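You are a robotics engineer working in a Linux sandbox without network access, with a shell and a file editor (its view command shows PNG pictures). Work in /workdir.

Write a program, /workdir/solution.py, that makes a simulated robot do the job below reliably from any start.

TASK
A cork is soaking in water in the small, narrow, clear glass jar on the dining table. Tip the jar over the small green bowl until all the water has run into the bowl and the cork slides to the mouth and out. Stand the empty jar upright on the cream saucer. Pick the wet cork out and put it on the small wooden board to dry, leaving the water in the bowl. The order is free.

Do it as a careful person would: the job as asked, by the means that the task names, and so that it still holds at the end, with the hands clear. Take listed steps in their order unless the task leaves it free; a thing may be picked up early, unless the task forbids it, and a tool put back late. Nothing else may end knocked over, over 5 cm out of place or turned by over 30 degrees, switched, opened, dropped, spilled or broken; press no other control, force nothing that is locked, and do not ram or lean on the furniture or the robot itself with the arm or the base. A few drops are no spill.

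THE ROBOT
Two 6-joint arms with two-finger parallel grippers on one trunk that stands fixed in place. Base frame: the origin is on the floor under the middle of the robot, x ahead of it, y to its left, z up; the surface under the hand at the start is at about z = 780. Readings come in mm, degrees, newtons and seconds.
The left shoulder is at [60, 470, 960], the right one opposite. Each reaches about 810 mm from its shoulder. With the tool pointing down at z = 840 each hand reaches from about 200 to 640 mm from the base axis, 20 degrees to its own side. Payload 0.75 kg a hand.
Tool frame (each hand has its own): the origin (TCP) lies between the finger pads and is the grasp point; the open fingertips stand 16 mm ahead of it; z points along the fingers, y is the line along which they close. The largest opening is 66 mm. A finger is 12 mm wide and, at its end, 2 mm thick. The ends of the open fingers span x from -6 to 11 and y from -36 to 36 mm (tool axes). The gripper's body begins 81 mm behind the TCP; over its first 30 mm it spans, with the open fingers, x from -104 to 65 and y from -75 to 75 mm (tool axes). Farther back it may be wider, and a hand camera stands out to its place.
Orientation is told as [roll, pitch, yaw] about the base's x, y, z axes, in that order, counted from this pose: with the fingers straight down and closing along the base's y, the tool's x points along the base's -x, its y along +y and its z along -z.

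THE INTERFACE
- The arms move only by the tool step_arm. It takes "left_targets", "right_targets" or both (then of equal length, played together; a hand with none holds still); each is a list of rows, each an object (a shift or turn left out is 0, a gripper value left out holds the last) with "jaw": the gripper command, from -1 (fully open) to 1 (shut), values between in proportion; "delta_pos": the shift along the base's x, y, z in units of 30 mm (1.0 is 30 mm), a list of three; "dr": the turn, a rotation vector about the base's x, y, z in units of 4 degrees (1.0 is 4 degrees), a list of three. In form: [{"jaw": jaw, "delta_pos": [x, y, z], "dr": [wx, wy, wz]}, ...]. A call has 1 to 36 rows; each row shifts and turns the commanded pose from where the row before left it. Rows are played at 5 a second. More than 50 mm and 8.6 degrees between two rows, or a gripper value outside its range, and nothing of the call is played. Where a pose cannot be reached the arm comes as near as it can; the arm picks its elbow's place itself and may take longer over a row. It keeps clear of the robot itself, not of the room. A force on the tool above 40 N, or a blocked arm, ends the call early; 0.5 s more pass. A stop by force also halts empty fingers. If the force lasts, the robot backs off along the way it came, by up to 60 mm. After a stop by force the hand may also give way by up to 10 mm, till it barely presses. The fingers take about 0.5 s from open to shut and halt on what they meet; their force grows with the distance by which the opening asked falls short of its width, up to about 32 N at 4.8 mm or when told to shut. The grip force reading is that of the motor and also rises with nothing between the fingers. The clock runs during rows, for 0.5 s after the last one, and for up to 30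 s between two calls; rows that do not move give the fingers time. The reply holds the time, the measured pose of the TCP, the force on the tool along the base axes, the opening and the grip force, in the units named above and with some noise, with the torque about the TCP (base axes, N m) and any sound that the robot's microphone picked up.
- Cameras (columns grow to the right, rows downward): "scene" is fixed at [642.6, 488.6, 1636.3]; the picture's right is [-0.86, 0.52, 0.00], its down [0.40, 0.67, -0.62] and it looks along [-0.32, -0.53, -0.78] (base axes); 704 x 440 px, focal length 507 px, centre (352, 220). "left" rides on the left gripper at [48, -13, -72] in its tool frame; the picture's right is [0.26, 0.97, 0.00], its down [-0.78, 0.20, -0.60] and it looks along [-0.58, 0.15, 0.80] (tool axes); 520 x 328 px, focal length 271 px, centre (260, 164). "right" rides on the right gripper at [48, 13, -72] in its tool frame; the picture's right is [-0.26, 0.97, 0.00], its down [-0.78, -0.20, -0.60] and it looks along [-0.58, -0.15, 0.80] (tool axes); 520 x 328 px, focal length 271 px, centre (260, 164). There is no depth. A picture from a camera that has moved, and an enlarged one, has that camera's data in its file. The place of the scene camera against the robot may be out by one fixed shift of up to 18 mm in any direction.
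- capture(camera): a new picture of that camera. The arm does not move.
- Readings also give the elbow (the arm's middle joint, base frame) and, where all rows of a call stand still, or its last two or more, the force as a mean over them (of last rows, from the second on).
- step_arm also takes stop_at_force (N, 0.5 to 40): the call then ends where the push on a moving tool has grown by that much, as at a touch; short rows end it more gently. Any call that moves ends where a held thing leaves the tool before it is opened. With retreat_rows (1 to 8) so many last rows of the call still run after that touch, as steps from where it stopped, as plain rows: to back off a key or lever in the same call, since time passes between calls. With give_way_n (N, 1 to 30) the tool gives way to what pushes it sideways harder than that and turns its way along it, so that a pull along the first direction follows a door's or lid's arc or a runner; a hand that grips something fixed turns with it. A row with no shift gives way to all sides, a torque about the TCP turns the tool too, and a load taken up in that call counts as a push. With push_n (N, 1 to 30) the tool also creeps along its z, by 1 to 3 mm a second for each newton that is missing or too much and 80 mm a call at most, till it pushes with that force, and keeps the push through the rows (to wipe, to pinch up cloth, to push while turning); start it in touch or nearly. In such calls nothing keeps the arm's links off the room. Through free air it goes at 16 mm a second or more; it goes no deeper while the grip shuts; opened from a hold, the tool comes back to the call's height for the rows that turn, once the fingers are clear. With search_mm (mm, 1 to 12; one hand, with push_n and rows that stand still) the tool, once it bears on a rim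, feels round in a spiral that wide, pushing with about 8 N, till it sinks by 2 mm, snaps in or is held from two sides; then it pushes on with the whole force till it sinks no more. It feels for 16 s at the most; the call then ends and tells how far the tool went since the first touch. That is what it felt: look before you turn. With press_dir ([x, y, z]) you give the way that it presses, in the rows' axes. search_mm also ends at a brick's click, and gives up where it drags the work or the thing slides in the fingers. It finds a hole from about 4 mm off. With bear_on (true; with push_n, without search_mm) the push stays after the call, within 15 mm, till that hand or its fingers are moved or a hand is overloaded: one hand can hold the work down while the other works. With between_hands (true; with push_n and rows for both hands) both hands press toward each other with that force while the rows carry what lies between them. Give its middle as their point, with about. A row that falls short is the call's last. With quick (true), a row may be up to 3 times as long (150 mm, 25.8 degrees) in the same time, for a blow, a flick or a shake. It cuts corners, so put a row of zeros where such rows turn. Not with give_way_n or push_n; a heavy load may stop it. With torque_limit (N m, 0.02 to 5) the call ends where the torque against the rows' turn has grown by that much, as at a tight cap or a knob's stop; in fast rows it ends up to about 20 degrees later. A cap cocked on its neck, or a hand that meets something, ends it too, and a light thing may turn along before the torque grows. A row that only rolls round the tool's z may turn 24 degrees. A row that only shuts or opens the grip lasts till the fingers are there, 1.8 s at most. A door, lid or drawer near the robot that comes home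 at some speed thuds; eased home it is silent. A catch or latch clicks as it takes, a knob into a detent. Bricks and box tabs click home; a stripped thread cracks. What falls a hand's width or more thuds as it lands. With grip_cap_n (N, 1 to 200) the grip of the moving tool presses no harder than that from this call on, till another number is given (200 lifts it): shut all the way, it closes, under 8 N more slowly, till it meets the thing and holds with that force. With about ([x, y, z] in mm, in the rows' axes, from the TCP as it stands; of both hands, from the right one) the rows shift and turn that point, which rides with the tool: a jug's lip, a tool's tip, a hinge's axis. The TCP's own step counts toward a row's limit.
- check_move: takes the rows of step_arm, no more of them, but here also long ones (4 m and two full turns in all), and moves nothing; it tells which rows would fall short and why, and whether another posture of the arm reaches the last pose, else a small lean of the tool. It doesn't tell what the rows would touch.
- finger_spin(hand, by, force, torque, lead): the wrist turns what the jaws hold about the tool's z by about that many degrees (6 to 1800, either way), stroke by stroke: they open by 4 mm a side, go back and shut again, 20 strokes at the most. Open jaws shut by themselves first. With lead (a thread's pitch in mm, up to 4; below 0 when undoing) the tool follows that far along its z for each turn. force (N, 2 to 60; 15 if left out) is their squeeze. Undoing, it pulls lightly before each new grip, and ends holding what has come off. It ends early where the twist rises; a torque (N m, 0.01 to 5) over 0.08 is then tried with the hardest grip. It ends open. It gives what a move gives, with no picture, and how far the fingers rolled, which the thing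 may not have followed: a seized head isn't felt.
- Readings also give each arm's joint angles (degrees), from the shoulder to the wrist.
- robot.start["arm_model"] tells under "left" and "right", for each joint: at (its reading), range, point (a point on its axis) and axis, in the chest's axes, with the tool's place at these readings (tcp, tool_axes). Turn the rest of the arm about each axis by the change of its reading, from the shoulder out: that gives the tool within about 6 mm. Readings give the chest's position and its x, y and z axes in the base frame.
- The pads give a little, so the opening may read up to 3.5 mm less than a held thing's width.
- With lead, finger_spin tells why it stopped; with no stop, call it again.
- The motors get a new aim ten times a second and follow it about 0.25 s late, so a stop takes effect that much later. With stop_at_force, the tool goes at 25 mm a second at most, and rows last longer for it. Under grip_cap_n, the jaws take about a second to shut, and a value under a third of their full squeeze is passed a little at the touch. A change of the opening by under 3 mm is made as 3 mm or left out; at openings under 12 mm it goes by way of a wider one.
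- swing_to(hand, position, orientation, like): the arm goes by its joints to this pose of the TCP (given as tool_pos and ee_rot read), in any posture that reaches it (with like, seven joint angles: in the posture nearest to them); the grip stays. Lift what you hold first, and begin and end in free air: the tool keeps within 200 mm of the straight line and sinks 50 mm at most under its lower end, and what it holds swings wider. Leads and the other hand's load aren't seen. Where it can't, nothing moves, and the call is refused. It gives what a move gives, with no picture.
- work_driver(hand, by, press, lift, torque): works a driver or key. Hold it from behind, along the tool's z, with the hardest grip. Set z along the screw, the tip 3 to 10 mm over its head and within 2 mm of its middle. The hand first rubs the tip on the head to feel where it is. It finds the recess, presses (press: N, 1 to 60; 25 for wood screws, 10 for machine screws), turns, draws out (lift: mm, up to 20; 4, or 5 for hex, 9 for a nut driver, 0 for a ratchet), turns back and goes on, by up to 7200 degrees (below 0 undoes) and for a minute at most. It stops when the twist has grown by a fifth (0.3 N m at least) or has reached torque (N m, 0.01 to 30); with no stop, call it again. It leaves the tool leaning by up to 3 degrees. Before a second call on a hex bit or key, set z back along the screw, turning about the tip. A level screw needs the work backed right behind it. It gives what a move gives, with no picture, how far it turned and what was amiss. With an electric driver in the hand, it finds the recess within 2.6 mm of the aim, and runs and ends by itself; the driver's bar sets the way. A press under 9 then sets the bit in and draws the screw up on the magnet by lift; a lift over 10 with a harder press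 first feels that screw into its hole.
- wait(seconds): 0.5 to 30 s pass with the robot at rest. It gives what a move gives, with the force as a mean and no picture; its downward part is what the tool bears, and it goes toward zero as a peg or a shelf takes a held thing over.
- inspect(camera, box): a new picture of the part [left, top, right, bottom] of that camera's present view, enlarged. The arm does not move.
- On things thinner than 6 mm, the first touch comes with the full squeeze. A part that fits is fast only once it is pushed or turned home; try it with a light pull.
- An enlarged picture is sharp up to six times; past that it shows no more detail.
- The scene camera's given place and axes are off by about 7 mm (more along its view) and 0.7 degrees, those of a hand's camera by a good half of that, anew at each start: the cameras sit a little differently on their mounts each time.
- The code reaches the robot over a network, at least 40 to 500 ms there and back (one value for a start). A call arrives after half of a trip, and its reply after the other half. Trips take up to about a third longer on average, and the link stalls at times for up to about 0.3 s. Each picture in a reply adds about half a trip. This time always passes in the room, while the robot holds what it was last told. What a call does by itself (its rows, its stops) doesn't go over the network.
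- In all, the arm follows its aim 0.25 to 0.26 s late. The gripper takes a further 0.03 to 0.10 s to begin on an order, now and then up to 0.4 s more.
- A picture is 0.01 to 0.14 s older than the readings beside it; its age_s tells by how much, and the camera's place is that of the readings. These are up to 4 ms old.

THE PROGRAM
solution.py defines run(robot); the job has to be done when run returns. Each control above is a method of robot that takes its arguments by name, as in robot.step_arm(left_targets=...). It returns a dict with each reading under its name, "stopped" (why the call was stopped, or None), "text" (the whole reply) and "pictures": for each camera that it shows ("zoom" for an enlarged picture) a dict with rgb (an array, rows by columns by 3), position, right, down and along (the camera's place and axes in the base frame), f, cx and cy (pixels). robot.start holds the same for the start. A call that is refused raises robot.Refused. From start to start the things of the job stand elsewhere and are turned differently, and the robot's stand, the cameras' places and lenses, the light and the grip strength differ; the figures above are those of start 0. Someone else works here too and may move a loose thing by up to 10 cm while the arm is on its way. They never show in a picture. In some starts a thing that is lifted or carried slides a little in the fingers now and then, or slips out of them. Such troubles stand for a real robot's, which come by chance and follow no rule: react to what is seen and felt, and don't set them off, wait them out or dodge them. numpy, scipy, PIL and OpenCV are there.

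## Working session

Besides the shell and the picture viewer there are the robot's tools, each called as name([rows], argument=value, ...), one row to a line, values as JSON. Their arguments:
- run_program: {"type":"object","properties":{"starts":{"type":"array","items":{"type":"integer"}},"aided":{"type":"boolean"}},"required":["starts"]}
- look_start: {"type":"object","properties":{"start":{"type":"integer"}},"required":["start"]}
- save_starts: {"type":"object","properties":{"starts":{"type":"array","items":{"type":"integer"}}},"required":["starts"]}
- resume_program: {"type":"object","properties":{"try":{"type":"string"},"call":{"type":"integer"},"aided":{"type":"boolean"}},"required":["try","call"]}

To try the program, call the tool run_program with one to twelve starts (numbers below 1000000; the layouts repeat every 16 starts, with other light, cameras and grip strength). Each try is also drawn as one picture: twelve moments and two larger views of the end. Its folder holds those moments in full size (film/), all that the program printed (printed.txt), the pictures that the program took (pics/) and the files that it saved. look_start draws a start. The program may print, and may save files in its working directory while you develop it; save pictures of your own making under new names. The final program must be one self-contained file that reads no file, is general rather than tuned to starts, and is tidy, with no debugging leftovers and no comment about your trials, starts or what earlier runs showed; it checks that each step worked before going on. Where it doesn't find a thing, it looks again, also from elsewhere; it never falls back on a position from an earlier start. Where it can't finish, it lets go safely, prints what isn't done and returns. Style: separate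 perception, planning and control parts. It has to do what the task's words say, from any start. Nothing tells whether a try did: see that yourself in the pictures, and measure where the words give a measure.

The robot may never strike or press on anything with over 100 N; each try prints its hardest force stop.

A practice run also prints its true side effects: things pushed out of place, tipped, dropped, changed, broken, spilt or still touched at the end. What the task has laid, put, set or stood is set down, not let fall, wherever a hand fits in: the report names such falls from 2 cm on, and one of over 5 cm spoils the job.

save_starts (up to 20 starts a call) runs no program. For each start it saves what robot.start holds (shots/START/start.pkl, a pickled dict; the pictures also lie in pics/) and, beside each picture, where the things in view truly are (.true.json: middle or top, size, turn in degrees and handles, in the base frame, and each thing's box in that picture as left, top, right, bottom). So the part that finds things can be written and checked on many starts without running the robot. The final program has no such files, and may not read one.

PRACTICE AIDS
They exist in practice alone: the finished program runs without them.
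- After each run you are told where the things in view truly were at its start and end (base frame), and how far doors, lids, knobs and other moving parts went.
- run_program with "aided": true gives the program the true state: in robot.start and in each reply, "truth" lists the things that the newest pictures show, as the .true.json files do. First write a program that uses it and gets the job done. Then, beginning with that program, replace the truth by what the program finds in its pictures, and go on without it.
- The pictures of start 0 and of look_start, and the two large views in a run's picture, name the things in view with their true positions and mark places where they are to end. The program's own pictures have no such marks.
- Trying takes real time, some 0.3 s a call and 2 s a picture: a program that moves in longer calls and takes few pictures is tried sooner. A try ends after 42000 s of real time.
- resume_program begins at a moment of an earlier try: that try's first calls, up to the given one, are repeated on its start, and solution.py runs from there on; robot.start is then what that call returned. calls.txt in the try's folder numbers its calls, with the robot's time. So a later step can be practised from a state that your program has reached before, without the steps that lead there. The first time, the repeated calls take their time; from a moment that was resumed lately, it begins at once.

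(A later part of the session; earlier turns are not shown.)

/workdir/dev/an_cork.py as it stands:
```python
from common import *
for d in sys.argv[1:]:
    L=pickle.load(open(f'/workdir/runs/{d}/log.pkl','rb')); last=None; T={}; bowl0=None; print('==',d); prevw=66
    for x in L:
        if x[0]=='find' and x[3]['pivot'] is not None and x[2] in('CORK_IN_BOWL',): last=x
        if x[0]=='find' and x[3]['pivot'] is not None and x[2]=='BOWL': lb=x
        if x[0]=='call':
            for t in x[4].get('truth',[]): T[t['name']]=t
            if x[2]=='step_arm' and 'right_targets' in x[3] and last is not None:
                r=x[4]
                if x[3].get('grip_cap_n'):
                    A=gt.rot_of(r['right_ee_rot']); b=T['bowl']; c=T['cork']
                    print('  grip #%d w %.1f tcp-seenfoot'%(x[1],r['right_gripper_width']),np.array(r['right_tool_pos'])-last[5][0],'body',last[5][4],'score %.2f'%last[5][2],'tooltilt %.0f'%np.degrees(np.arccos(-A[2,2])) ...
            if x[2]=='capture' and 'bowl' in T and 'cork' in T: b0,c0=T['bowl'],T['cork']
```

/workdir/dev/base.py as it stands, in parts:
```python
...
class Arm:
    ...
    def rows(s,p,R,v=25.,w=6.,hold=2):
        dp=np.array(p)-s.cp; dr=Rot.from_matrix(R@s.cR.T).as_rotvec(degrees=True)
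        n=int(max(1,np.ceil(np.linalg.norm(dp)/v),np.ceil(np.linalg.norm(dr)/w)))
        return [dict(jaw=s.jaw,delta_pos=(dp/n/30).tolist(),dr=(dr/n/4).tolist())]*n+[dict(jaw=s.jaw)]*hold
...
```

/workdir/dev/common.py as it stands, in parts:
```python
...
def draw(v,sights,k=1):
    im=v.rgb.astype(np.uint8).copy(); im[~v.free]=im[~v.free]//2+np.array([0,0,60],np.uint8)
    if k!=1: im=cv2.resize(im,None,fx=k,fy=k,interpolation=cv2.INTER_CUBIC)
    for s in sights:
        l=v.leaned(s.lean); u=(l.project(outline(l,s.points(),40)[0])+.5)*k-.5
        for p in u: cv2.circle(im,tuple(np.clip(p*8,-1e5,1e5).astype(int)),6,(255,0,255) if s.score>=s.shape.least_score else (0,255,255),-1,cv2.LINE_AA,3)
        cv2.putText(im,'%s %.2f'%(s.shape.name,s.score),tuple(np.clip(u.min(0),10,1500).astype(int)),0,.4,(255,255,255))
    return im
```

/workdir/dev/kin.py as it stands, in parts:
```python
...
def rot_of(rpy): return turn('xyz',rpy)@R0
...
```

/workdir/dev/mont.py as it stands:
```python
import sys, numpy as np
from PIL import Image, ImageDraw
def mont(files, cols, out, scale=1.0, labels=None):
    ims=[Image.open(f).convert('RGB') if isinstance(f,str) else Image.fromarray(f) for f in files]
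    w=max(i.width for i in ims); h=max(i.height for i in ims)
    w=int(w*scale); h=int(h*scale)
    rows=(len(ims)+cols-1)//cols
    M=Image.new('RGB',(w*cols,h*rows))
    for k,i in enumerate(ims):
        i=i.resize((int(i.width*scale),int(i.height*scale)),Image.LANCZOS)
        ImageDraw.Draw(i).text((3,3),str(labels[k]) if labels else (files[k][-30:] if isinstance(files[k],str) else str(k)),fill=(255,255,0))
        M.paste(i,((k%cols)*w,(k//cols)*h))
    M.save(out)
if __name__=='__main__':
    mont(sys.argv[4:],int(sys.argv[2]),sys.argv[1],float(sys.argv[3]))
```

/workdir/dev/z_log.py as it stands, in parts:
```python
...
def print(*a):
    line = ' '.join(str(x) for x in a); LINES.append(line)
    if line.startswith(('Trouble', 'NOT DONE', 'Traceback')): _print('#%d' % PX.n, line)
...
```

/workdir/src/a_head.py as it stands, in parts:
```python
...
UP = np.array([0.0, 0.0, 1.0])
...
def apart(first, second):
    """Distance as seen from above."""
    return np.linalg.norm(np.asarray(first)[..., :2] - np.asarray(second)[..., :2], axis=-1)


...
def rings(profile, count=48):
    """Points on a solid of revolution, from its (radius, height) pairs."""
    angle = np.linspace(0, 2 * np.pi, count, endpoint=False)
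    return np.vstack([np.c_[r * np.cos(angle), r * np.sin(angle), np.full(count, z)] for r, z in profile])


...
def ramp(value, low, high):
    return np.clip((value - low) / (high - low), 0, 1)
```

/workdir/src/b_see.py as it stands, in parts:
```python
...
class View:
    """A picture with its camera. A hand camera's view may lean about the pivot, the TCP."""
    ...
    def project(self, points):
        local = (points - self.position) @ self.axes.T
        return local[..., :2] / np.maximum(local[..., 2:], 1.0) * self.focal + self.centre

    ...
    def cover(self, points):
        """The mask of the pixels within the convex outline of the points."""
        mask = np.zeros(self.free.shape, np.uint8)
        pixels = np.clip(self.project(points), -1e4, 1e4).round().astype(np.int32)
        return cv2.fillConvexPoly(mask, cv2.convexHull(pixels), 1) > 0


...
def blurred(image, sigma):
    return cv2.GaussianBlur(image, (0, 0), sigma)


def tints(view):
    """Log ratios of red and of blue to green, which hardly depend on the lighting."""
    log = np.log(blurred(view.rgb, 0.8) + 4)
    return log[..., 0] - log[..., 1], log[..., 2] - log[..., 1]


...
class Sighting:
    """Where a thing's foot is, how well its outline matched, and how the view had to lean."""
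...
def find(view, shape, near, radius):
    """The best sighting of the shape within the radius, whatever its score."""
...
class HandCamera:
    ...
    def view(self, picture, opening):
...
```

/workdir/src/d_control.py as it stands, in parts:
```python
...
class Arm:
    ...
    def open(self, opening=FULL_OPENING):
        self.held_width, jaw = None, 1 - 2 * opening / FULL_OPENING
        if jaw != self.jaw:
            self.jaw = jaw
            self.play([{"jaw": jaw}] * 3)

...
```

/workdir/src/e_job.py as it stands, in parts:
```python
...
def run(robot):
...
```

run_program(starts=[17,19,20,22,24,25,26,28,30,18,23,29], aided=true)

```text
start 17: the program ran to its end; ended at 121 s after 78 calls; force stops 0; side effects: none; picture: runs/010_start17/film.png
truly, at the start (base frame, mm): glass jar middle [420.0, 120.0, 828.0], turned -90.0 degrees; bowl middle [418.0, -43.0, 812.0], turned -122.0 degrees; saucer middle [420.0, 280.0, 789.0], turned -90.0 degrees; cork middle [420.0, 120.0, 810.0], turned -92.0 degrees; wooden board middle [420.0, -230.0, 791.0], turned -90.0 degrees
truly, at the end (base frame, mm): glass jar middle [421.0, 278.0, 833.0], turned -76.0 degrees; bowl middle [418.0, -43.0, 811.0], turned -122.0 degrees; saucer middle [420.0, 280.0, 789.0], turned -90.0 degrees; cork middle [421.0, -231.0, 812.0], turned 92.0 degrees; wooden board middle [420.0, -230.0, 791.0], turned -90.0 degrees

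start 19: the program ran to its end; ended at 190 s after 109 calls; force stops 0; side effects: none; picture: runs/010_start19/film.png
truly, at the start (base frame, mm): glass jar middle [470.0, 120.0, 828.0], turned -90.0 degrees; bowl middle [396.0, -33.0, 812.0], turned 0.0 degrees; saucer middle [470.0, 280.0, 789.0], turned -90.0 degrees; wooden board middle [470.0, -230.0, 791.0], turned -90.0 degrees
truly, at the end (base frame, mm): glass jar middle [465.0, 278.0, 833.0], turned -75.0 degrees; bowl middle [396.0, -33.0, 811.0], turned 0.0 degrees; saucer middle [471.0, 280.0, 789.0], turned -90.0 degrees; cork middle [464.0, -226.0, 813.0], turned 130.0 degrees; wooden board middle [469.0, -231.0, 791.0], turned -90.0 degrees
#40 Trouble: the jar is not seen standing in the middle of the saucer.

start 20: the program ran to its end; ended at 131 s after 84 calls; force stops 0; side effects: none; picture: runs/010_start20/film.png
truly, at the start (base frame, mm): glass jar middle [420.0, 70.0, 828.0], turned -90.0 degrees; bowl middle [401.0, -67.0, 812.0], turned 80.0 degrees; saucer middle [420.0, 230.0, 789.0], turned -90.0 degrees; wooden board middle [420.0, -280.0, 791.0], turned -90.0 degrees
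truly, at the end (base frame, mm): glass jar middle [421.0, 234.0, 833.0], turned -76.0 degrees; bowl middle [401.0, -67.0, 811.0], turned 80.0 degrees; saucer middle [420.0, 230.0, 789.0], turned -90.0 degrees; cork middle [424.0, -280.0, 813.0], turned 73.0 degrees; wooden board middle [420.0, -280.0, 791.0], turned -90.0 degrees

start 22: the program ran to its end; ended at 170 s after 133 calls; force stops 0; side effects: none; picture: runs/010_start22/film.png
truly, at the start (base frame, mm): glass jar middle [420.0, 70.0, 828.0], turned -90.0 degrees; bowl middle [404.0, -85.0, 812.0], turned -167.0 degrees; saucer middle [420.0, 230.0, 789.0], turned -90.0 degrees; wooden board middle [420.0, -280.0, 791.0], turned -90.0 degrees
truly, at the end (base frame, mm): glass jar middle [425.0, 226.0, 833.0], turned -84.0 degrees; bowl middle [404.0, -86.0, 811.0], turned -166.0 degrees; saucer middle [421.0, 230.0, 789.0], turned -90.0 degrees; cork middle [397.0, -103.0, 805.0], turned -64.0 degrees; wooden board middle [420.0, -280.0, 791.0], turned -90.0 degrees; terracotta bowl middle [754.0, -24.0, 836.0], turned -90.0 degrees; stale round loaf middle [753.0, -24.0, 814.0], turned -90.0 degrees; bread loaf middle [766.0, -21.0, 872.0]; table cloth middle [746.0, -19.0, 771.0], its own corners [[218.0, 68.0, 598.0], [683.0, -509.0, 557.0], [1331.0, -111.0, 645.0], [805.0, 513.0, 601.0]], 87% lying open
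#1 Trouble: the left arm cannot swing there.
#37 Trouble: the jar is not seen standing in the middle of the saucer.
#63 Trouble: the jar is not seen standing in the middle of the saucer.
#120 Trouble: the right hand missed its grip.
#132 Traceback (most recent call last):
  File "solution.py", line 1152, in run
    try: _run(PX)
         ~~~~^^^^
  File "solution.py", line 1089, in run
    "put the cork on the board": left.pours > 0 and attempt(right.dry_cork, 7),
                                                    ~~~~~~~^^^^^^^^^^^^^^^^^^^
  File "solution.py", line 1075, in attempt
    step()
    ~~~~^^
  File "solution.py", line 1062, in dry_cork
    self.take(self.locate_cork())
              ~~~~~~~~~~~~~~~~^^
  File "solution.py", line 1028, in locate_cork
    return self.seek(CORK_ON_CLOTH, at_height(near, TABLE_Z), LOOKOUT_HEIGHT)
                                    ~~~~~~~~~^^^^^^^^^^^^^^^
  File "solution.py", line 71, in at_height
    return np.array([point[0], point[1], z], float)
                     ~~~~~^^^
TypeError: 'NoneType' object is not subscriptable

start 24: the program ran to its end; ended at 264 s after 172 calls; force stops 0; side effects: none; picture: runs/010_start24/film.png
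truly, at the start (base frame, mm): glass jar middle [470.0, 70.0, 828.0], turned -90.0 degrees; bowl middle [555.0, -90.0, 812.0], turned -13.0 degrees; saucer middle [470.0, 230.0, 789.0], turned -90.0 degrees; wooden board middle [470.0, -280.0, 791.0], turned -90.0 degrees
truly, at the end (base frame, mm): glass jar middle [468.0, 232.0, 833.0], turned -79.0 degrees; bowl middle [555.0, -90.0, 811.0], turned -13.0 degrees; saucer middle [471.0, 230.0, 789.0], turned -90.0 degrees; cork middle [458.0, -278.0, 821.0], turned 17.0 degrees; wooden board middle [468.0, -281.0, 791.0], turned -89.0 degrees
#44 Trouble: the jar is not seen standing in the middle of the saucer.
#70 Trouble: the jar is not seen standing in the middle of the saucer.
#104 Trouble: the jar is not seen standing in the middle of the saucer.

start 25: the program ran to its end; ended at 140 s after 83 calls; force stops 0; side effects: none; picture: runs/010_start25/film.png
truly, at the start (base frame, mm): glass jar middle [420.0, 120.0, 828.0], turned -90.0 degrees; bowl middle [504.0, -34.0, 812.0], turned -136.0 degrees; saucer middle [420.0, 280.0, 789.0], turned -90.0 degrees; cork middle [420.0, 120.0, 809.0], turned -93.0 degrees; wooden board middle [420.0, -230.0, 791.0], turned -90.0 degrees
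truly, at the end (base frame, mm): glass jar middle [418.0, 284.0, 833.0], turned -73.0 degrees; bowl middle [504.0, -34.0, 811.0], turned -136.0 degrees; saucer middle [420.0, 280.0, 789.0], turned -90.0 degrees; cork middle [412.0, -220.0, 813.0], turned -82.0 degrees; wooden board middle [419.0, -231.0, 791.0], turned -90.0 degrees

start 26: the program ran to its end; ended at 142 s after 84 calls; force stops 1, the hardest at 40 N; side effects: none; picture: runs/010_start26/film.png
truly, at the start (base frame, mm): glass jar middle [470.0, 70.0, 828.0], turned -90.0 degrees; bowl middle [403.0, -65.0, 812.0], turned 29.0 degrees; saucer middle [470.0, 230.0, 789.0], turned -90.0 degrees; wooden board middle [470.0, -280.0, 791.0], turned -90.0 degrees
truly, at the end (base frame, mm): glass jar middle [464.0, 230.0, 833.0], turned -78.0 degrees; bowl middle [402.0, -67.0, 811.0], turned 28.0 degrees; saucer middle [470.0, 230.0, 789.0], turned -90.0 degrees; cork middle [464.0, -275.0, 813.0], turned 95.0 degrees; wooden board middle [470.0, -279.0, 791.0], turned -90.0 degrees
#1 Trouble: the left arm cannot swing there.

start 28: the program ran to its end; ended at 140 s after 82 calls; force stops 1, the hardest at 61 N; side effects: none; picture: runs/010_start28/film.png
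truly, at the start (base frame, mm): glass jar middle [470.0, 20.0, 828.0], turned -90.0 degrees; bowl middle [514.0, -120.0, 812.0], turned 63.0 degrees; saucer middle [470.0, 180.0, 789.0], turned -90.0 degrees; wooden board middle [470.0, -330.0, 791.0], turned -90.0 degrees
truly, at the end (base frame, mm): glass jar middle [466.0, 174.0, 833.0], turned -79.0 degrees; bowl middle [514.0, -120.0, 811.0], turned 63.0 degrees; saucer middle [470.0, 180.0, 789.0], turned -90.0 degrees; cork middle [472.0, -350.0, 813.0], turned -84.0 degrees; wooden board middle [474.0, -332.0, 791.0], turned -90.0 degrees

start 30: the program ran to its end; ended at 163 s after 81 calls; force stops 0; side effects: none; picture: runs/010_start30/film.png
truly, at the start (base frame, mm): glass jar middle [470.0, 20.0, 828.0], turned -90.0 degrees; bowl middle [404.0, -142.0, 811.0], turned 74.0 degrees; saucer middle [470.0, 180.0, 789.0], turned -90.0 degrees; wooden board middle [470.0, -330.0, 791.0], turned -90.0 degrees
truly, at the end (base frame, mm): glass jar middle [476.0, 186.0, 833.0], turned -76.0 degrees; bowl middle [404.0, -142.0, 811.0], turned 74.0 degrees; saucer middle [471.0, 180.0, 789.0], turned -90.0 degrees; cork middle [465.0, -331.0, 813.0], turned 19.0 degrees; wooden board middle [469.0, -331.0, 791.0], turned -90.0 degrees

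start 18: the program ran to its end; ended at 118 s after 81 calls; force stops 0; side effects: none; picture: runs/010_start18/film.png
truly, at the start (base frame, mm): glass jar middle [470.0, 120.0, 828.0], turned -90.0 degrees; bowl middle [434.0, -22.0, 812.0], turned -152.0 degrees; saucer middle [470.0, 280.0, 789.0], turned -90.0 degrees; wooden board middle [470.0, -230.0, 791.0], turned -90.0 degrees
truly, at the end (base frame, mm): glass jar middle [469.0, 284.0, 833.0], turned -75.0 degrees; bowl middle [434.0, -22.0, 811.0], turned -152.0 degrees; saucer middle [470.0, 280.0, 789.0], turned -90.0 degrees; cork middle [468.0, -228.0, 813.0], turned 105.0 degrees; wooden board middle [470.0, -231.0, 791.0], turned -90.0 degrees

start 23: the program ran to its end; ended at 121 s after 82 calls; force stops 0; side effects: none; picture: runs/010_start23/film.png
truly, at the start (base frame, mm): glass jar middle [470.0, 20.0, 828.0], turned -90.0 degrees; bowl middle [400.0, -109.0, 812.0], turned -3.0 degrees; saucer middle [470.0, 180.0, 789.0], turned -90.0 degrees; wooden board middle [470.0, -330.0, 791.0], turned -90.0 degrees
truly, at the end (base frame, mm): glass jar middle [475.0, 174.0, 833.0], turned -77.0 degrees; bowl middle [400.0, -109.0, 811.0], turned -3.0 degrees; saucer middle [470.0, 180.0, 789.0], turned -89.0 degrees; cork middle [476.0, -333.0, 813.0], turned -24.0 degrees; wooden board middle [470.0, -330.0, 791.0], turned -90.0 degrees

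start 29: the program ran to its end; ended at 129 s after 80 calls; force stops 0; side effects: none; picture: runs/010_start29/film.png
truly, at the start (base frame, mm): glass jar middle [470.0, 20.0, 828.0], turned -90.0 degrees; bowl middle [367.0, -140.0, 812.0], turned 160.0 degrees; saucer middle [470.0, 180.0, 789.0], turned -90.0 degrees; wooden board middle [470.0, -330.0, 791.0], turned -90.0 degrees
truly, at the end (base frame, mm): glass jar middle [485.0, 176.0, 833.0], turned -81.0 degrees; bowl middle [367.0, -140.0, 811.0], turned 160.0 degrees; saucer middle [470.0, 180.0, 789.0], turned -90.0 degrees; cork middle [470.0, -329.0, 813.0], turned -169.0 degrees; wooden board middle [470.0, -331.0, 791.0], turned -90.0 degrees
```

```bash
cd /workdir/runs; head -14 010_start22/log.txt | cut -c1-200; grep -h "swing_to" 010_start22/calls.txt 010_start26/calls.txt | cut -c1-400; echo; grep -A32 "find cork" 010_start22/log.txt | cut -c1-190 | head -64
```

```text
      true glass jar [420.0, 70.0, 828.0]
      true bowl [404.0, -85.0, 812.0]
      true saucer [420.0, 230.0, 789.0]
      true wooden board [420.0, -280.0, 791.0]
#0   find bowl 0.78 b0 [385.8 -58.4 781. ] yaw 82 lean [0. 0.] moved [-64.2 -58.4  -0. ] 1.04s
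#0   find saucer 1.00 b0 [400.4 256.4 781.1] yaw 0 lean [0. 0.] moved [-49.6 256.4   0.1] 0.21s
#0   find board 0.80 b0 [ 401.1 -260.8  781. ] yaw 90 lean [0. 0.] moved [ -48.9 -260.8    0. ] 1.72s
#0   find bread bowl 0.89 b0 [741.7   5.  781. ] yaw -23 lean [0. 0.] moved [291.7   5.   -0. ] 0.14s
#1 r t=7.9 n=13 [ 412.1 -395.2 1041. ] err [-2.7 -0.8  0.1] dq [-0.5  0.2 -0.2  0.9  1.1 -0.2] way -++--- F [-0.2, 1.7, 6.5] w 66.1
Trouble: the left arm cannot swing there.
#3 l t=12.3 n=1 [385.8 -58.4 996. ] err [0.  0.7 0.3] dq [-0.   0.  -0.5  1.4 -0.7 -1.3] way +++-++ F [0.5, -1.5, 5.7] w 66.1
#4   find bowl 0.83 b0 [403.1 -99.9 785.6] yaw 69 lean [-0.  0.] moved [ 17.3 -41.5   4.6] 0.08s
#5 l t=14.4 n=5 [ 410.4   57.5 1026. ] err [-1.4 -0.2  0.4] dq [ 0.2 -0.2  0.5 -1.1  0.3  1.2] way --+-++ F [7.9, -13.7, 0.1] w 66.1
      true cork [420.  70. 810.] tilt 34 yaw -93.0
2 11.3 s swing_to
2 11.4 s swing_to

#95   find cork 0.42 b2 [ 467.8 -314.3  800.3] yaw 7 lean [-0. -0.] moved [ 48.9 -30.    0. ] 0.44s
#96 r t=125.4 n=7 [ 358.  -133.8  971. ] err [-1.3  1.3 -3.9] dq [ 0.2  0.1  0.6 -0.  -0.8  0.7] way ++--+- F [-11.3, -14.7, -5.7] w 66.1
#97   find bowl 0.76 b0 [404.5 -91.7 775.1] yaw -28 lean [-0. -0.] moved [12.   3.2 -5.9] 0.11s
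#98 r t=127.2 n=3 [ 387.  -110.9  900.1] err [-3.2 -1.3 -1. ] dq [ 0.2 -0.3  0.7 -0.   0.  -0.3] way -+---- F [-13.2, -13.0, -1.0] w 66.1
#99   find bowl 0.59 b0 [408.8 -92.7 774.9] yaw 2 lean [-0. -0.] moved [ 4.3 -1.  -0.3] 0.07s
#100   find cork 0.49 b1 [ 400.5 -108.1  779.9] yaw 5 lean [-0. -0.] moved [ -8.3 -15.4   0.1] 0.50s
#101 r t=129.4 n=2 [ 383.8 -112.2  931. ] err [ 2.5  1.6 -1.2] dq [-0.1  0.6 -0.7  0.   0.   0.2] way ----+- F [-1.1, -0.8, -9.3] w 66.1
#102 r t=130.8 n=3 [ 370.8 -133.8  981. ] err [1.2 1.5 1.7] dq [ 0.   0.1 -0.4  0.  -0.  -0.1] way --+-++ F [13.1, 15.2, 0.2] w 66.1
#103   find cork 0.91 b1 [ 396.1 -108.6  781. ] yaw -2 lean [-0. -0.] moved [-12.8 -15.9   0. ] 1.30s
#104 r t=133.7 n=4 [ 456.4 -129.2  981. ] err [-2.3 -1.2 -1.5] dq [ 0.1  0.1  0.1 -0.   0.6  0.1] way -+-+-+ F [-16.3, -13.3, -4.4] w 66.1
#105   find cork 0.44 b0 [399.  -12.2 781. ] yaw -3 lean [-0. -0.] moved [-99.8  80.5   0. ] 1.31s
#106 r t=136.4 n=3 [417.2 -57.1 981. ] err [-0.3 -1.8 -0.2] dq [-0.2 -0.3  0.5  0.2 -0.1 -0.1] way ++-+-+ F [-13.1, -15.7, -5.2] w 66.1
#107   find cork 0.64 b0 [400.9  44.2 781. ] yaw 41 lean [-0.  0.] moved [-53.  59.   0.] 1.31s
#108 r t=139.6 n=5 [388.   33.2 883.3] err [-2.3 -0.3 -3.2] dq [ 0.1 -0.3  1.3  0.2 -1.2 -0.7] way ++---+ F [-12.1, -19.5, 0.3] w 66.1
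#109   find cork 0.70 b0 [387.5  36.2 781. ] yaw 41 lean [-0.  0.] moved [-13.4  -8.   -0. ] 0.19s
#110 jaw 40.0 0.1 [386.2, 34.1, 880.7]
#111 r t=142.5 n=2 [387.5  36.2 836.3] err [0.1 1.1 0.8] dq [ 0.1 -0.2  0.4 -0.2 -0.7  0.5] way -+-+++ F [-14.0, -20.8, 0.5] w 40.0
#112   find cork 0.71 b0 [370.7  24.1 781. ] yaw 219 lean [-0.  0.] moved [-16.8 -12.1  -0. ] 0.17s
#113 r t=143.9 n=2 [370.7  24.1 834.1] err [1.8 0.1 1.1] dq [-0.  -0.1 -0.  -0.3 -0.2  0.1] way ++-+++ F [-5.5, -10.7, 0.6] w 40.0
#114 r t=145.5 n=4 [370.7  24.1 808.2] err [-1.4 -1.4  0.8] dq [ 0.1 -0.3  0.4 -0.3  0.2  0.3] way ++++-+ F [3.8, 4.8, 5.4] w 40.0
#115 r t=146.7 n=2 [370.7  24.1 804.2] err [-1.4 -1.1  1. ] dq [ 0.1 -0.2  0.1 -0.2  0.4  0.3] way -+-+-- F [-11.5, -19.0, 4.4] w 39.8
#116 r t=147.8 n=2 [370.7  24.1 800.2] err [-1.2  0.2  2.2] dq [ 0.2 -0.2 -0.1 -0.2  0.4  0.3] way -+-+-- F [-6.9, -11.0, 4.5] w 39.8
#117 r t=149.0 n=2 [370.7  24.1 796.2] err [-2.2 -0.6  1.4] dq [ 0.1 -0.5  0.6  0.  -0.1  0.3] way -+++-- F [3.3, 7.2, 6.2] w 39.8
#118 r t=150.1 n=2 [370.7  24.1 792.2] err [-0.9  1.2  5.4] dq [ 0.1 -0.7  0.3  0.  -0.1  0.2] way -+-+-- F [-2.1, -5.5, 7.4] w 40.1
#119 r t=151.1 n=1 [370.7  24.1 797.6] err [-1.   0.9 -0.1] dq [ 0.1 -0.2  0.5  0.1 -0.6  0.2] way -+-++- F [-6.2, -9.7, 2.6] w 40.0
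#120 jaw 0.0 5.9 [370.5, 23.6, 797.2]
Trouble: the right hand missed its grip.
#121 jaw 39.8 0.0 [369.4, 24.9, 797.6]
      true cork [ 397. -103.  805.] tilt 180 yaw -64.0
#122 r t=157.0 n=5 [365.7  18.9 857. ] err [-0.7 -0.9 -4.5] dq [ 0.   0.5 -0.2 -0.1  0.3  0.5] way ---++- F [-1.0, -1.1, -8.0] w 40.0
#123 r t=159.1 n=7 [362.9  14.6 951. ] err [0.  0.6 1. ] dq [ 0.1 -0.  -0.1 -0.1 -0.  -0.1] way ---++- F [-2.0, -2.1, -9.4] w 40.0
#124 jaw 66.1 0.1 [363.1, 15.2, 951.2]
#125 r t=165.1 n=12 [ 372.7 -308.2  971. ] err [ 4.2 -0.2 12.7] dq [-0.6 -0.4 -2.1  0.4  1.8 -0.5] way --+-+- F [12.6, 8.2, 0.1] w 66.1
#126   find board 0.87 b0 [ 422.5 -286.   780.7] yaw 92 lean [-0.  -2.6] moved [ 3.6 -1.6 -0.3] 0.14s
#127   find cork 0.42 b0 [ 491.5 -308.4  800.7] yaw 219 lean [-0.  0.] moved [ 69.  -22.4   0. ] 0.46s
#128 r t=168.0 n=7 [ 373.5 -130.9  971. ] err [-1.8 -0.1 -5.7] dq [ 0.2  0.1  0.9 -0.2 -0.7  0.6] way ++--+- F [-12.7, -14.1, -4.9] w 66.1
#129   find bowl 0.78 b0 [404.3 -93.4 775.4] yaw -30 lean [0. 0.] moved [-4.5 -0.7 -5.6] 0.07s
#130 r t=169.5 n=3 [ 386.8 -112.6  900.4] err [-1.6 -1.6 -0.9] dq [ 0.   0.1  0.  -0.   0.6 -0.2] way ++-+-- F [-11.7, -13.4, 0.1] w 66.1
#131   find bowl 0.67 b0 [406.1 -93.5 778.2] yaw -11 lean [-0.1 -0.1] moved [ 1.8 -0.   2.8] 0.07s
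#132   find cork 0.49 b2 [ 399.3 -111.   783.2] yaw -1 lean [-0.  0.] moved [ -6.9 -17.6   0. ] 0.52s
Traceback (most recent call last):
  File "solution.py", line 1152, in run
    try: _run(PX)
         ~~~~^^^^
  File "solution.py", line 1089, in run
    "put the cork on the board": left.pours > 0 and attempt(right.dry_cork, 7),
                                                    ~~~~~~~^^^^^^^^^^^^^^^^^^^
  File "solution.py", line 1075, in attempt
    step()
    ~~~~^^
  File "solution.py", line 1062, in dry_cork
    self.take(self.locate_cork())
              ~~~~~~~~~~~~~~~~^^
  File "solution.py", line 1028, in locate_cork
    return self.seek(CORK_ON_CLOTH, at_height(near, TABLE_Z), LOOKOUT_HEIGHT)
                                    ~~~~~~~~~^^^^^^^^^^^^^^^
  File "solution.py", line 71, in at_height
    return np.array([point[0], point[1], z], float)
                     ~~~~~^^^
TypeError: 'NoneType' object is not subscriptable
```

```bash
cd /workdir/runs; for s in 26 28; do echo == $s; grep -B9 -A8 "TEXT" 010_start$s/log.txt | cut -c1-260; done
```

```text
== 26
#68 r t=119.8 n=2 [ 468.9 -286.   832.8] err [ 0.6 -1.   0.8] dq [-0.2  0.  -0.2  0.2  0.4 -0.3] way +++--+ F [3.3, 1.8, 5.6] w 21.1
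      true cork [ 464. -283.  826.] tilt 91 yaw 95.0
#69 r t=121.2 n=2 [ 468.9 -286.   828.8] err [-0.3 -1.2  1.2] dq [-0.2 -0.2  0.   0.2  0.3 -0.4] way +++--+ F [3.2, 0.3, 6.5] w 21.1
      true cork [ 464. -283.  822.] tilt 91 yaw 95.0
#70 r t=122.6 n=2 [ 468.9 -286.   824.8] err [-0.1 -0.9  1. ] dq [-0.2 -0.1 -0.1  0.2  0.3 -0.3] way +++--+ F [4.6, 1.0, 5.4] w 21.1
      true cork [ 464. -283.  818.] tilt 91 yaw 95.0
#71 r t=123.9 n=2 [ 468.9 -286.   820.8] err [ 0.2 -0.9  0.5] dq [-0.2 -0.  -0.1  0.2  0.3 -0.3] way +++--+ F [4.3, 1.2, 6.3] w 21.1
      true cork [ 464. -283.  814.] tilt 91 yaw 95.0
#72 r t=125.3 n=2 [ 468.9 -286.   816.8] err [ 0.2 -0.9  0.4] dq [-0.2  0.  -0.1  0.2  0.3 -0.3] way +++--+ F [2.9, 0.2, 6.3] w 21.1
   TEXT stopped in row 3 (right hand): the force on the tool passed its limit at 40 N (the readings are from after the stop); the commanded pose is now the measured one ['stopped in row 3 (right hand): the force on the tool passed its limit at 40 N (the readin
#74 jaw 21.1 11.9 [469.3, -286.1, 818.2]
#74 r t=128.5 n=2 [ 468.9 -286.   812.8] err [ 0.4 -0.1  5.4] dq [-0.1 -0.7 -0.   0.2  0.5  0. ] way +++--+ F [-4.3, -1.1, -0.9] w 21.1
      true cork [ 464. -275.  813.] tilt 90 yaw 95.0
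#75 jaw 40.1 0.1 [469.3, -286.1, 818.3]
#76 r t=132.1 n=5 [ 469.2 -286.   878.3] err [ 4.7  1.8 -2.4] dq [ 0.4  1.1 -1.3 -1.   0.3  0.4] way +---++ F [-0.7, -1.9, -8.6] w 40.1
#77 r t=134.0 n=5 [ 473.9 -284.2  951. ] err [ 1.7  0.7 -0.2] dq [ 0.   0.4 -0.6 -0.1  0.2  0.2] way +---+- F [-1.5, -1.4, -9.2] w 40.1
#78 jaw 66.0 0.0 [476.0, -283.3, 951.2]
#79 r t=137.6 n=3 [ 421.5 -307.3  971. ] err [1.  1.3 3.8] dq [-0.  -0.1 -0.6  0.3  0.4 -0.1] way --++-- F [16.3, 8.3, 0.3] w 66.0
== 28
      true cork [469.  21. 832.] tilt 37 yaw -101.0
#14 l t=28.2 n=2 [473.6  23.7 879.8] err [-0.3  2.  -5.8] dq [-0.   0.5  0.   0.8 -0.2 -1. ] way ---++- F [1.6, -3.5, -9.2] w 47.2
      true glass jar [490.   2. 883.] tilt 1 yaw -96.0
      true cork [491.   2. 863.] tilt 37 yaw -106.0
#16 l t=30.3 n=3 [493.6   4.8 901. ] err [0.8 1.9 4.6] dq [-0.2 -0.6  0.5 -1.2  0.1  1.1] way -+-++- F [-10.9, 13.1, 4.1] w 47.2
#17   find bowl 0.81 b0 [ 520.2 -120.1  792.3] yaw 60 lean [ 0. -0.] moved [10.4  6.2  6.8] 0.11s
      true glass jar [ 550. -116.  920.] tilt 114 yaw 39.0
      true cork [ 494. -119.  879.] tilt 126 yaw -29.0
#18 jaw 47.2 30.8 [536.2, -112.1, 912.5]
   TEXT None ['heard: thud']
      true glass jar [ 528. -137.  941.] tilt 139 yaw 35.0
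      true cork [ 506. -118.  796.] tilt 90 yaw 97.0
#19 l t=43.4 n=53 [ 524.  -121.9  934.4] err [-1.8 -1.3 -9.6] dq [0.  0.5 0.1 0.3 0.7 0.1] way +++--- F [-0.8, 3.7, 3.2] w 47.2
      true glass jar [499.   7. 885.] tilt 2 yaw -95.0
#20 l t=51.5 n=30 [501.9  10.7 907. ] err [0.8 0.5 0.3] dq [ 0.1  0.1 -0.1 -0.5 -0.5  0.3] way --+-++ F [12.3, -16.7, -9.5] w 47.2
      true glass jar [468. 163. 880.] tilt 0 yaw -80.0
#22 l t=55.0 n=11 [469.5 172.5 896. ] err [ 1.4 -2.5  4.7] dq [-0.1 -0.4 -0.5  0.9  0.7 -0.9] way --+--+ F [12.2, -11.0, -9.4] w 47.2
#23   find saucer 0.90 b0 [468.5 181.5 780.9] yaw 2 lean [ 1.4 -0.3] moved [-1.1  9.  -0.1] 0.04s
--
#68 r t=119.0 n=2 [ 473.3 -350.2  829. ] err [-0.1  1.  -0.9] dq [ 0.3  0.   0.1 -0.4 -0.4  0.3] way -+++-- F [3.4, 1.8, 5.6] w 22.0
      true cork [ 465. -353.  818.] tilt 93 yaw 56.0
#69 r t=120.4 n=2 [ 473.3 -350.2  825. ] err [-1.1  0.7 -1.4] dq [ 0.3 -0.1  0.4 -0.4 -0.6  0.2] way -+++-- F [3.1, 1.0, 6.5] w 22.0
      true cork [ 466. -352.  814.] tilt 92 yaw 60.0
#70 r t=121.7 n=2 [ 473.3 -350.2  821. ] err [-0.5  1.3 -1.3] dq [ 0.2  0.2 -0.  -0.1 -0.   0. ] way -+-+-- F [-10.9, -2.2, 3.5] w 22.0
      true cork [ 467. -352.  812.] tilt 90 yaw 94.0
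#71 r t=123.1 n=2 [ 473.3 -350.2  817. ] err [0.4 1.5 1.1] dq [ 0.2 -0.1 -0.2  0.   0.1 -0.1] way -+++-- F [3.4, 2.0, 8.9] w 22.0
      true cork [ 467. -352.  814.] tilt 90 yaw -85.0
#72 r t=125.0 n=2 [ 473.3 -350.2  813. ] err [0.9 1.8 3.5] dq [ 0.2 -0.5 -0.  -0.  -0.   0. ] way -+++-+ F [5.0, 0.8, 14.2] w 21.2
   TEXT stopped in row 1 (right hand): the force on the tool passed its limit at 61 N (the readings are from after the stop); the commanded pose is now the measured one ['stopped in row 1 (right hand): the force on the tool passed its limit at 61 N (the readin
      true cork [ 472. -350.  813.] tilt 90 yaw -84.0
      true wooden board [ 474. -333.  791.] tilt 0 yaw -90.0
#73 jaw 36.8 0.0 [474.5, -346.8, 818.4]
#74 jaw 40.0 0.1 [474.8, -348.3, 818.4]
#75 r t=130.0 n=5 [ 470.5 -351.2  878.1] err [ 3.1  2.6 -0. ] dq [ 0.8  0.1 -0.2 -1.5 -0.8  1.1] way ----++ F [-0.9, 0.9, -9.4] w 40.0
#76 r t=131.9 n=5 [ 473.6 -348.6  951. ] err [1.3 0.2 1.1] dq [ 0.   0.2 -0.5 -0.1  0.3  0.1] way ----++ F [-0.7, 0.6, -8.4] w 40.0
#77 jaw 66.0 0.1 [475.6, -348.9, 952.9]
#78 r t=135.2 n=3 [ 423.3 -364.7  971. ] err [1.  0.5 2. ] dq [-0.1 -0.1 -0.3  0.2  0.1  0.2] way +-+-+- F [14.8, 3.4, 0.6] w 66.0
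```

```bash
cd /workdir/dev; python an_cork.py 2>/dev/null; cat > an_touch.py <<'EOF'
from common import *
for d in sys.argv[1:]:
    L=pickle.load(open(f'/workdir/runs/{d}/log.pkl','rb')); T={}; out=[]; prev=None
    for x in L:
        if x[0]=='call':
            r=x[4]
            if x[2]=='step_arm':
                side='left' if 'left_targets' in x[3] else 'right'; rows=x[3][side+'_targets']
                A=gt.rot_of(r[side+'_ee_rot']); tip=np.array(r[side+'_tool_pos'])+16*A[:,2]
                if side=='right' and x[3].get('grip_cap_n'): out.append('grip w%.0f tip %.1f tilt %.0f (cork r %.0f z %.0f t%d)'%(r['right_gripper_width'],tip[2]-786,np.degrees(np.arccos(-A[2,2])),apart(T['cork']['centre'],T['bowl']['centre']),T['cork']['centre'][2],T['cork']['tilt']))
                if prev and prev[0]==side and prev[1]==1 and rows[0]['jaw']<1: out.append('%s release tip %.1f'%(side[0],tip[2]-801) if side=='right' else 'l release tcp %.1f'%(r['left_tool_pos'][2]-786-65))
                prev=(side,rows[-1]['jaw'])
            for t in r.get('truth',[]): T[t['name']]=t
    print(d,' | '.join(out))
EOF
python an_touch.py $(cd ../runs; ls -d 005* 010*)
```

```text
005_start16 l release tcp 17.0 | grip w22 tip -3.1 tilt 1 (cork r 12 z 799 t98) | r release tip -0.3
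005_start18 l release tcp -3.0 | grip w22 tip 8.8 tilt 6 (cork r 12 z 798 t88) | r release tip 6.6
005_start19 l release tcp 103.8 | l release tcp 94.4 | l release tcp 93.3 | l release tcp 4.6 | grip w21 tip 1.2 tilt 0 (cork r 12 z 797 t90) | r release tip 0.7
005_start21 l release tcp 19.6 | grip w21 tip 20.0 tilt 0 (cork r 16 z 805 t180) | r release tip 15.4
005_start23 l release tcp -4.4 | grip w20 tip -1.5 tilt 1 (cork r 4 z 798 t90) | r release tip 0.6
005_start24 l release tcp 5.7 | grip w22 tip 7.2 tilt 24 (cork r 11 z 796 t90) | r release tip 35.2
005_start25 l release tcp 20.5
005_start27 l release tcp -6.6 | grip w22 tip 5.8 tilt 18 (cork r 15 z 798 t90) | r release tip 4.7
005_start28 l release tcp -4.1 | grip w20 tip -1.8 tilt 16 (cork r 23 z 803 t113) | r release tip -0.4
005_start29 l release tcp 7.8 | grip w22 tip 2.9 tilt 0 (cork r 12 z 798 t90) | r release tip 1.6
005_start30 l release tcp 112.0
005_start31 l release tcp 4.0 | grip w22 tip -0.8 tilt 0 (cork r 3 z 797 t90) | r release tip 1.0
010_start17 l release tcp -3.1 | grip w21 tip 12.7 tilt 6 (cork r 19 z 797 t90) | r release tip 10.2
010_start18 l release tcp -1.7 | grip w22 tip 9.2 tilt 6 (cork r 15 z 798 t90) | r release tip 6.0
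010_start19 l release tcp 2.2 | l release tcp -7.7 | grip w21 tip 13.5 tilt 0 (cork r 10 z 798 t90) | r release tip 6.8
010_start20 l release tcp -5.5 | grip w22 tip 7.6 tilt 0 (cork r 12 z 797 t90) | r release tip 1.3
010_start22 l release tcp 0.0 | l release tcp 0.1 | l release tcp 16.5 | grip w0 tip -4.6 tilt 9 (cork r 18 z 805 t180) | r release tip -19.2
010_start23 l release tcp 0.1 | grip w22 tip 4.8 tilt 0 (cork r 10 z 797 t91) | r release tip 6.2
010_start24 l release tcp 6.0 | l release tcp -0.5 | l release tcp 1.2 | l release tcp 0.4 | grip w22 tip 8.9 tilt 15 (cork r 17 z 805 t180) | r release tip 9.9
010_start25 l release tcp -8.0 | grip w22 tip 14.9 tilt 21 (cork r 7 z 797 t90) | r release tip 15.2
010_start26 l release tcp -3.3 | grip w21 tip -1.3 tilt 0 (cork r 13 z 797 t91) | r release tip 1.3
010_start28 l release tcp 1.3 | grip w22 tip -1.3 tilt 6 (cork r 8 z 797 t90) | r release tip 1.5
010_start29 l release tcp 7.6 | grip w22 tip 4.4 tilt 0 (cork r 12 z 797 t90) | r release tip 2.3
010_start30 l release tcp 3.7 | grip w22 tip 4.0 tilt 0 (cork r 11 z 798 t90) | r release tip 4.3
```

```bash
cd /workdir/dev; cat > replay.py <<'EOF'
"""replay logged finds with the present perception code: replay.py filter[+] run..."""
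from common import *
import S as M
def unpack(v):
    v=dict(v); h,w=v['rgb'].shape[:2]; v['rgb']=v['rgb'].astype(np.float32); v['free']=np.unpackbits(v['free'])[:h*w].reshape(h,w)>0; return View(**v)
def events(d):
    LOG=pickle.load(open(f'/workdir/runs/{d}/log.pkl','rb')); T={t['name']:t for t in LOG[0][1].get('truth',[])}; last=None
    for x in LOG:
        if x[0]=='call':
            for t in x[4].get('truth',[]): T[t['name']]=t
        if x[0]=='view': last=x
        yield x,last,dict(T)
def finds(d):
    for x,last,T in events(d):
        if x[0]=='find': yield x[1],x[2],unpack(x[3] or last[3]),x[4],x[5],T
def sight(name,place,yaw,score,lean,body=0):
    sh=getattr(M,name); return Sighting(sh,sh.bodies[min(body,len(sh.bodies)-1)],place,yaw,score,lean)
def show(ims,lab,cols=4,out='m0.png'):
    mont(ims,cols,'/workdir/dev/'+out,min(1800/cols/ims[0].shape[1],1500/ims[0].shape[0]/((len(ims)+cols-1)//cols)),lab)
if __name__=='__main__':
    ims=[];lab=[]; redo=sys.argv[1].endswith('+'); want=sys.argv[1].strip('+').split(',')
    for d in sys.argv[2:]:
        for n,name,v,(near,radius,a,k),(place,yaw,score,lean,*rest),T in finds(d):
            if name not in want or v.pivot is None: continue
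            s=sight(name,place,yaw,score,lean,*rest)
            if redo: s=find(v,s.shape,near,radius); print(d,n,name,'%.2f -> %.2f'%(score,s.score),s.place-place,s.lean)
            ims.append(draw(v,[s])); lab.append(f'{d} #{n}')
    show(ims,lab)
EOF
sed -i 's/im=v.rgb.astype(np.uint8).copy()/im=np.clip(v.rgb,0,255).astype(np.uint8)/' common.py
python replay.py JAR_ON_SAUCER 010_start{17,19,20,22,24,25}
```

```text
(no output)
```

View /workdir/dev/m0.png

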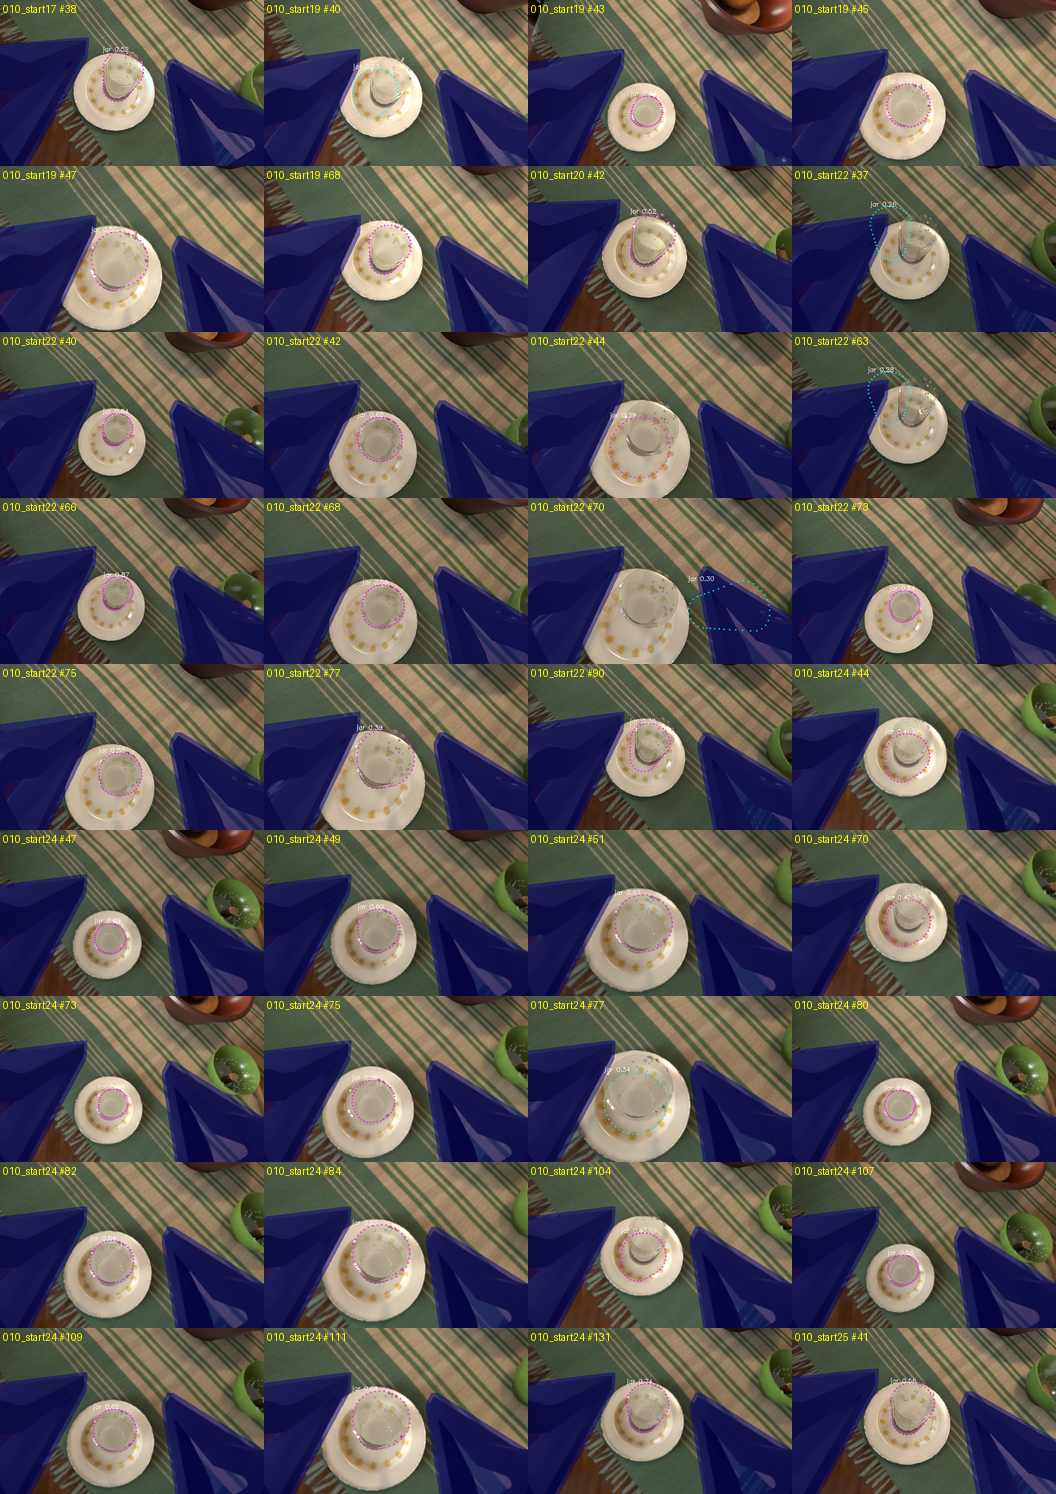

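```bash
cd /workdir/dev; cat > t_js.py <<'EOF'
from replay import *
ims=[];lab=[]
def gf(view,near,R):
    rgb=blurred(view.rgb,.8); around=view.cover(near+rings([(R,0)],12))&view.free
    slopes=np.vstack([cv2.Sobel(rgb,-1,dx,1-dx)[around][::3] for dx in(0,1)]).astype(float); colour=np.median(rgb[around][::3],axis=0); weight=np.ones(len(slopes))
    for _ in range(3):
        mix=np.linalg.solve((slopes*weight[:,None]).T@slopes+np.eye(3),colour); mix/=mix@colour; lo=np.abs(slopes@mix); weight=1/(1+(lo/(3*np.median(lo)+1e-9))**2)
    print(R,mix*colour)
    return -np.log(np.maximum(rgb@mix.astype(np.float32),.15))/.1
g=lambda f,lo,hi:np.repeat((ramp(f,lo,hi)*255).astype(np.uint8)[...,None],3,2)
for d,ns in (('010_start19',(40,43)),('010_start22',(37,44)),('010_start24',(44,77))):
    for n,name,v,(near,radius,a,k),(place,*r),T in finds(d):
        if n in ns:
            c=v.project(near+20*UP).astype(int); x0=np.clip(c[0]-110,0,300); y0=np.clip(c[1]-120,0,108); cut=lambda im:im[y0:y0+220,x0:x0+220]
            r,b=tints(v)
            ims+=[cut(np.clip(v.rgb,0,255).astype(np.uint8)),cut(g(gf(v,near,110),-5,3)),cut(g(gf(v,near,60),-3,3)),cut(g(-np.log(blurred(v.rgb[...,0],.8)),-5.6,-4.9)),cut(g(r,-.05,.25)),cut(g(b,-.35,0))]; lab+=[f'{d}#{n}','110','60','R','red','blue']
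show(ims,lab,6)
EOF
python t_js.py
```

```text
110 [ 0.5  1.5 -1. ]
60 [ 1.8 -0.8 -0. ]
110 [ 0.   2.4 -1.4]
60 [ 2.4 -1.6  0.2]
110 [ 0.6  1.6 -1.1]
60 [ 2.9 -2.3  0.4]
110 [-1.4  3.9 -1.5]
60 [ 1.4 -0.2 -0.2]
110 [ 0.3  2.3 -1.6]
60 [ 2.6 -1.8  0.2]
110 [-0.7  3.2 -1.6]
60 [ 1.7 -0.7 -0. ]
```

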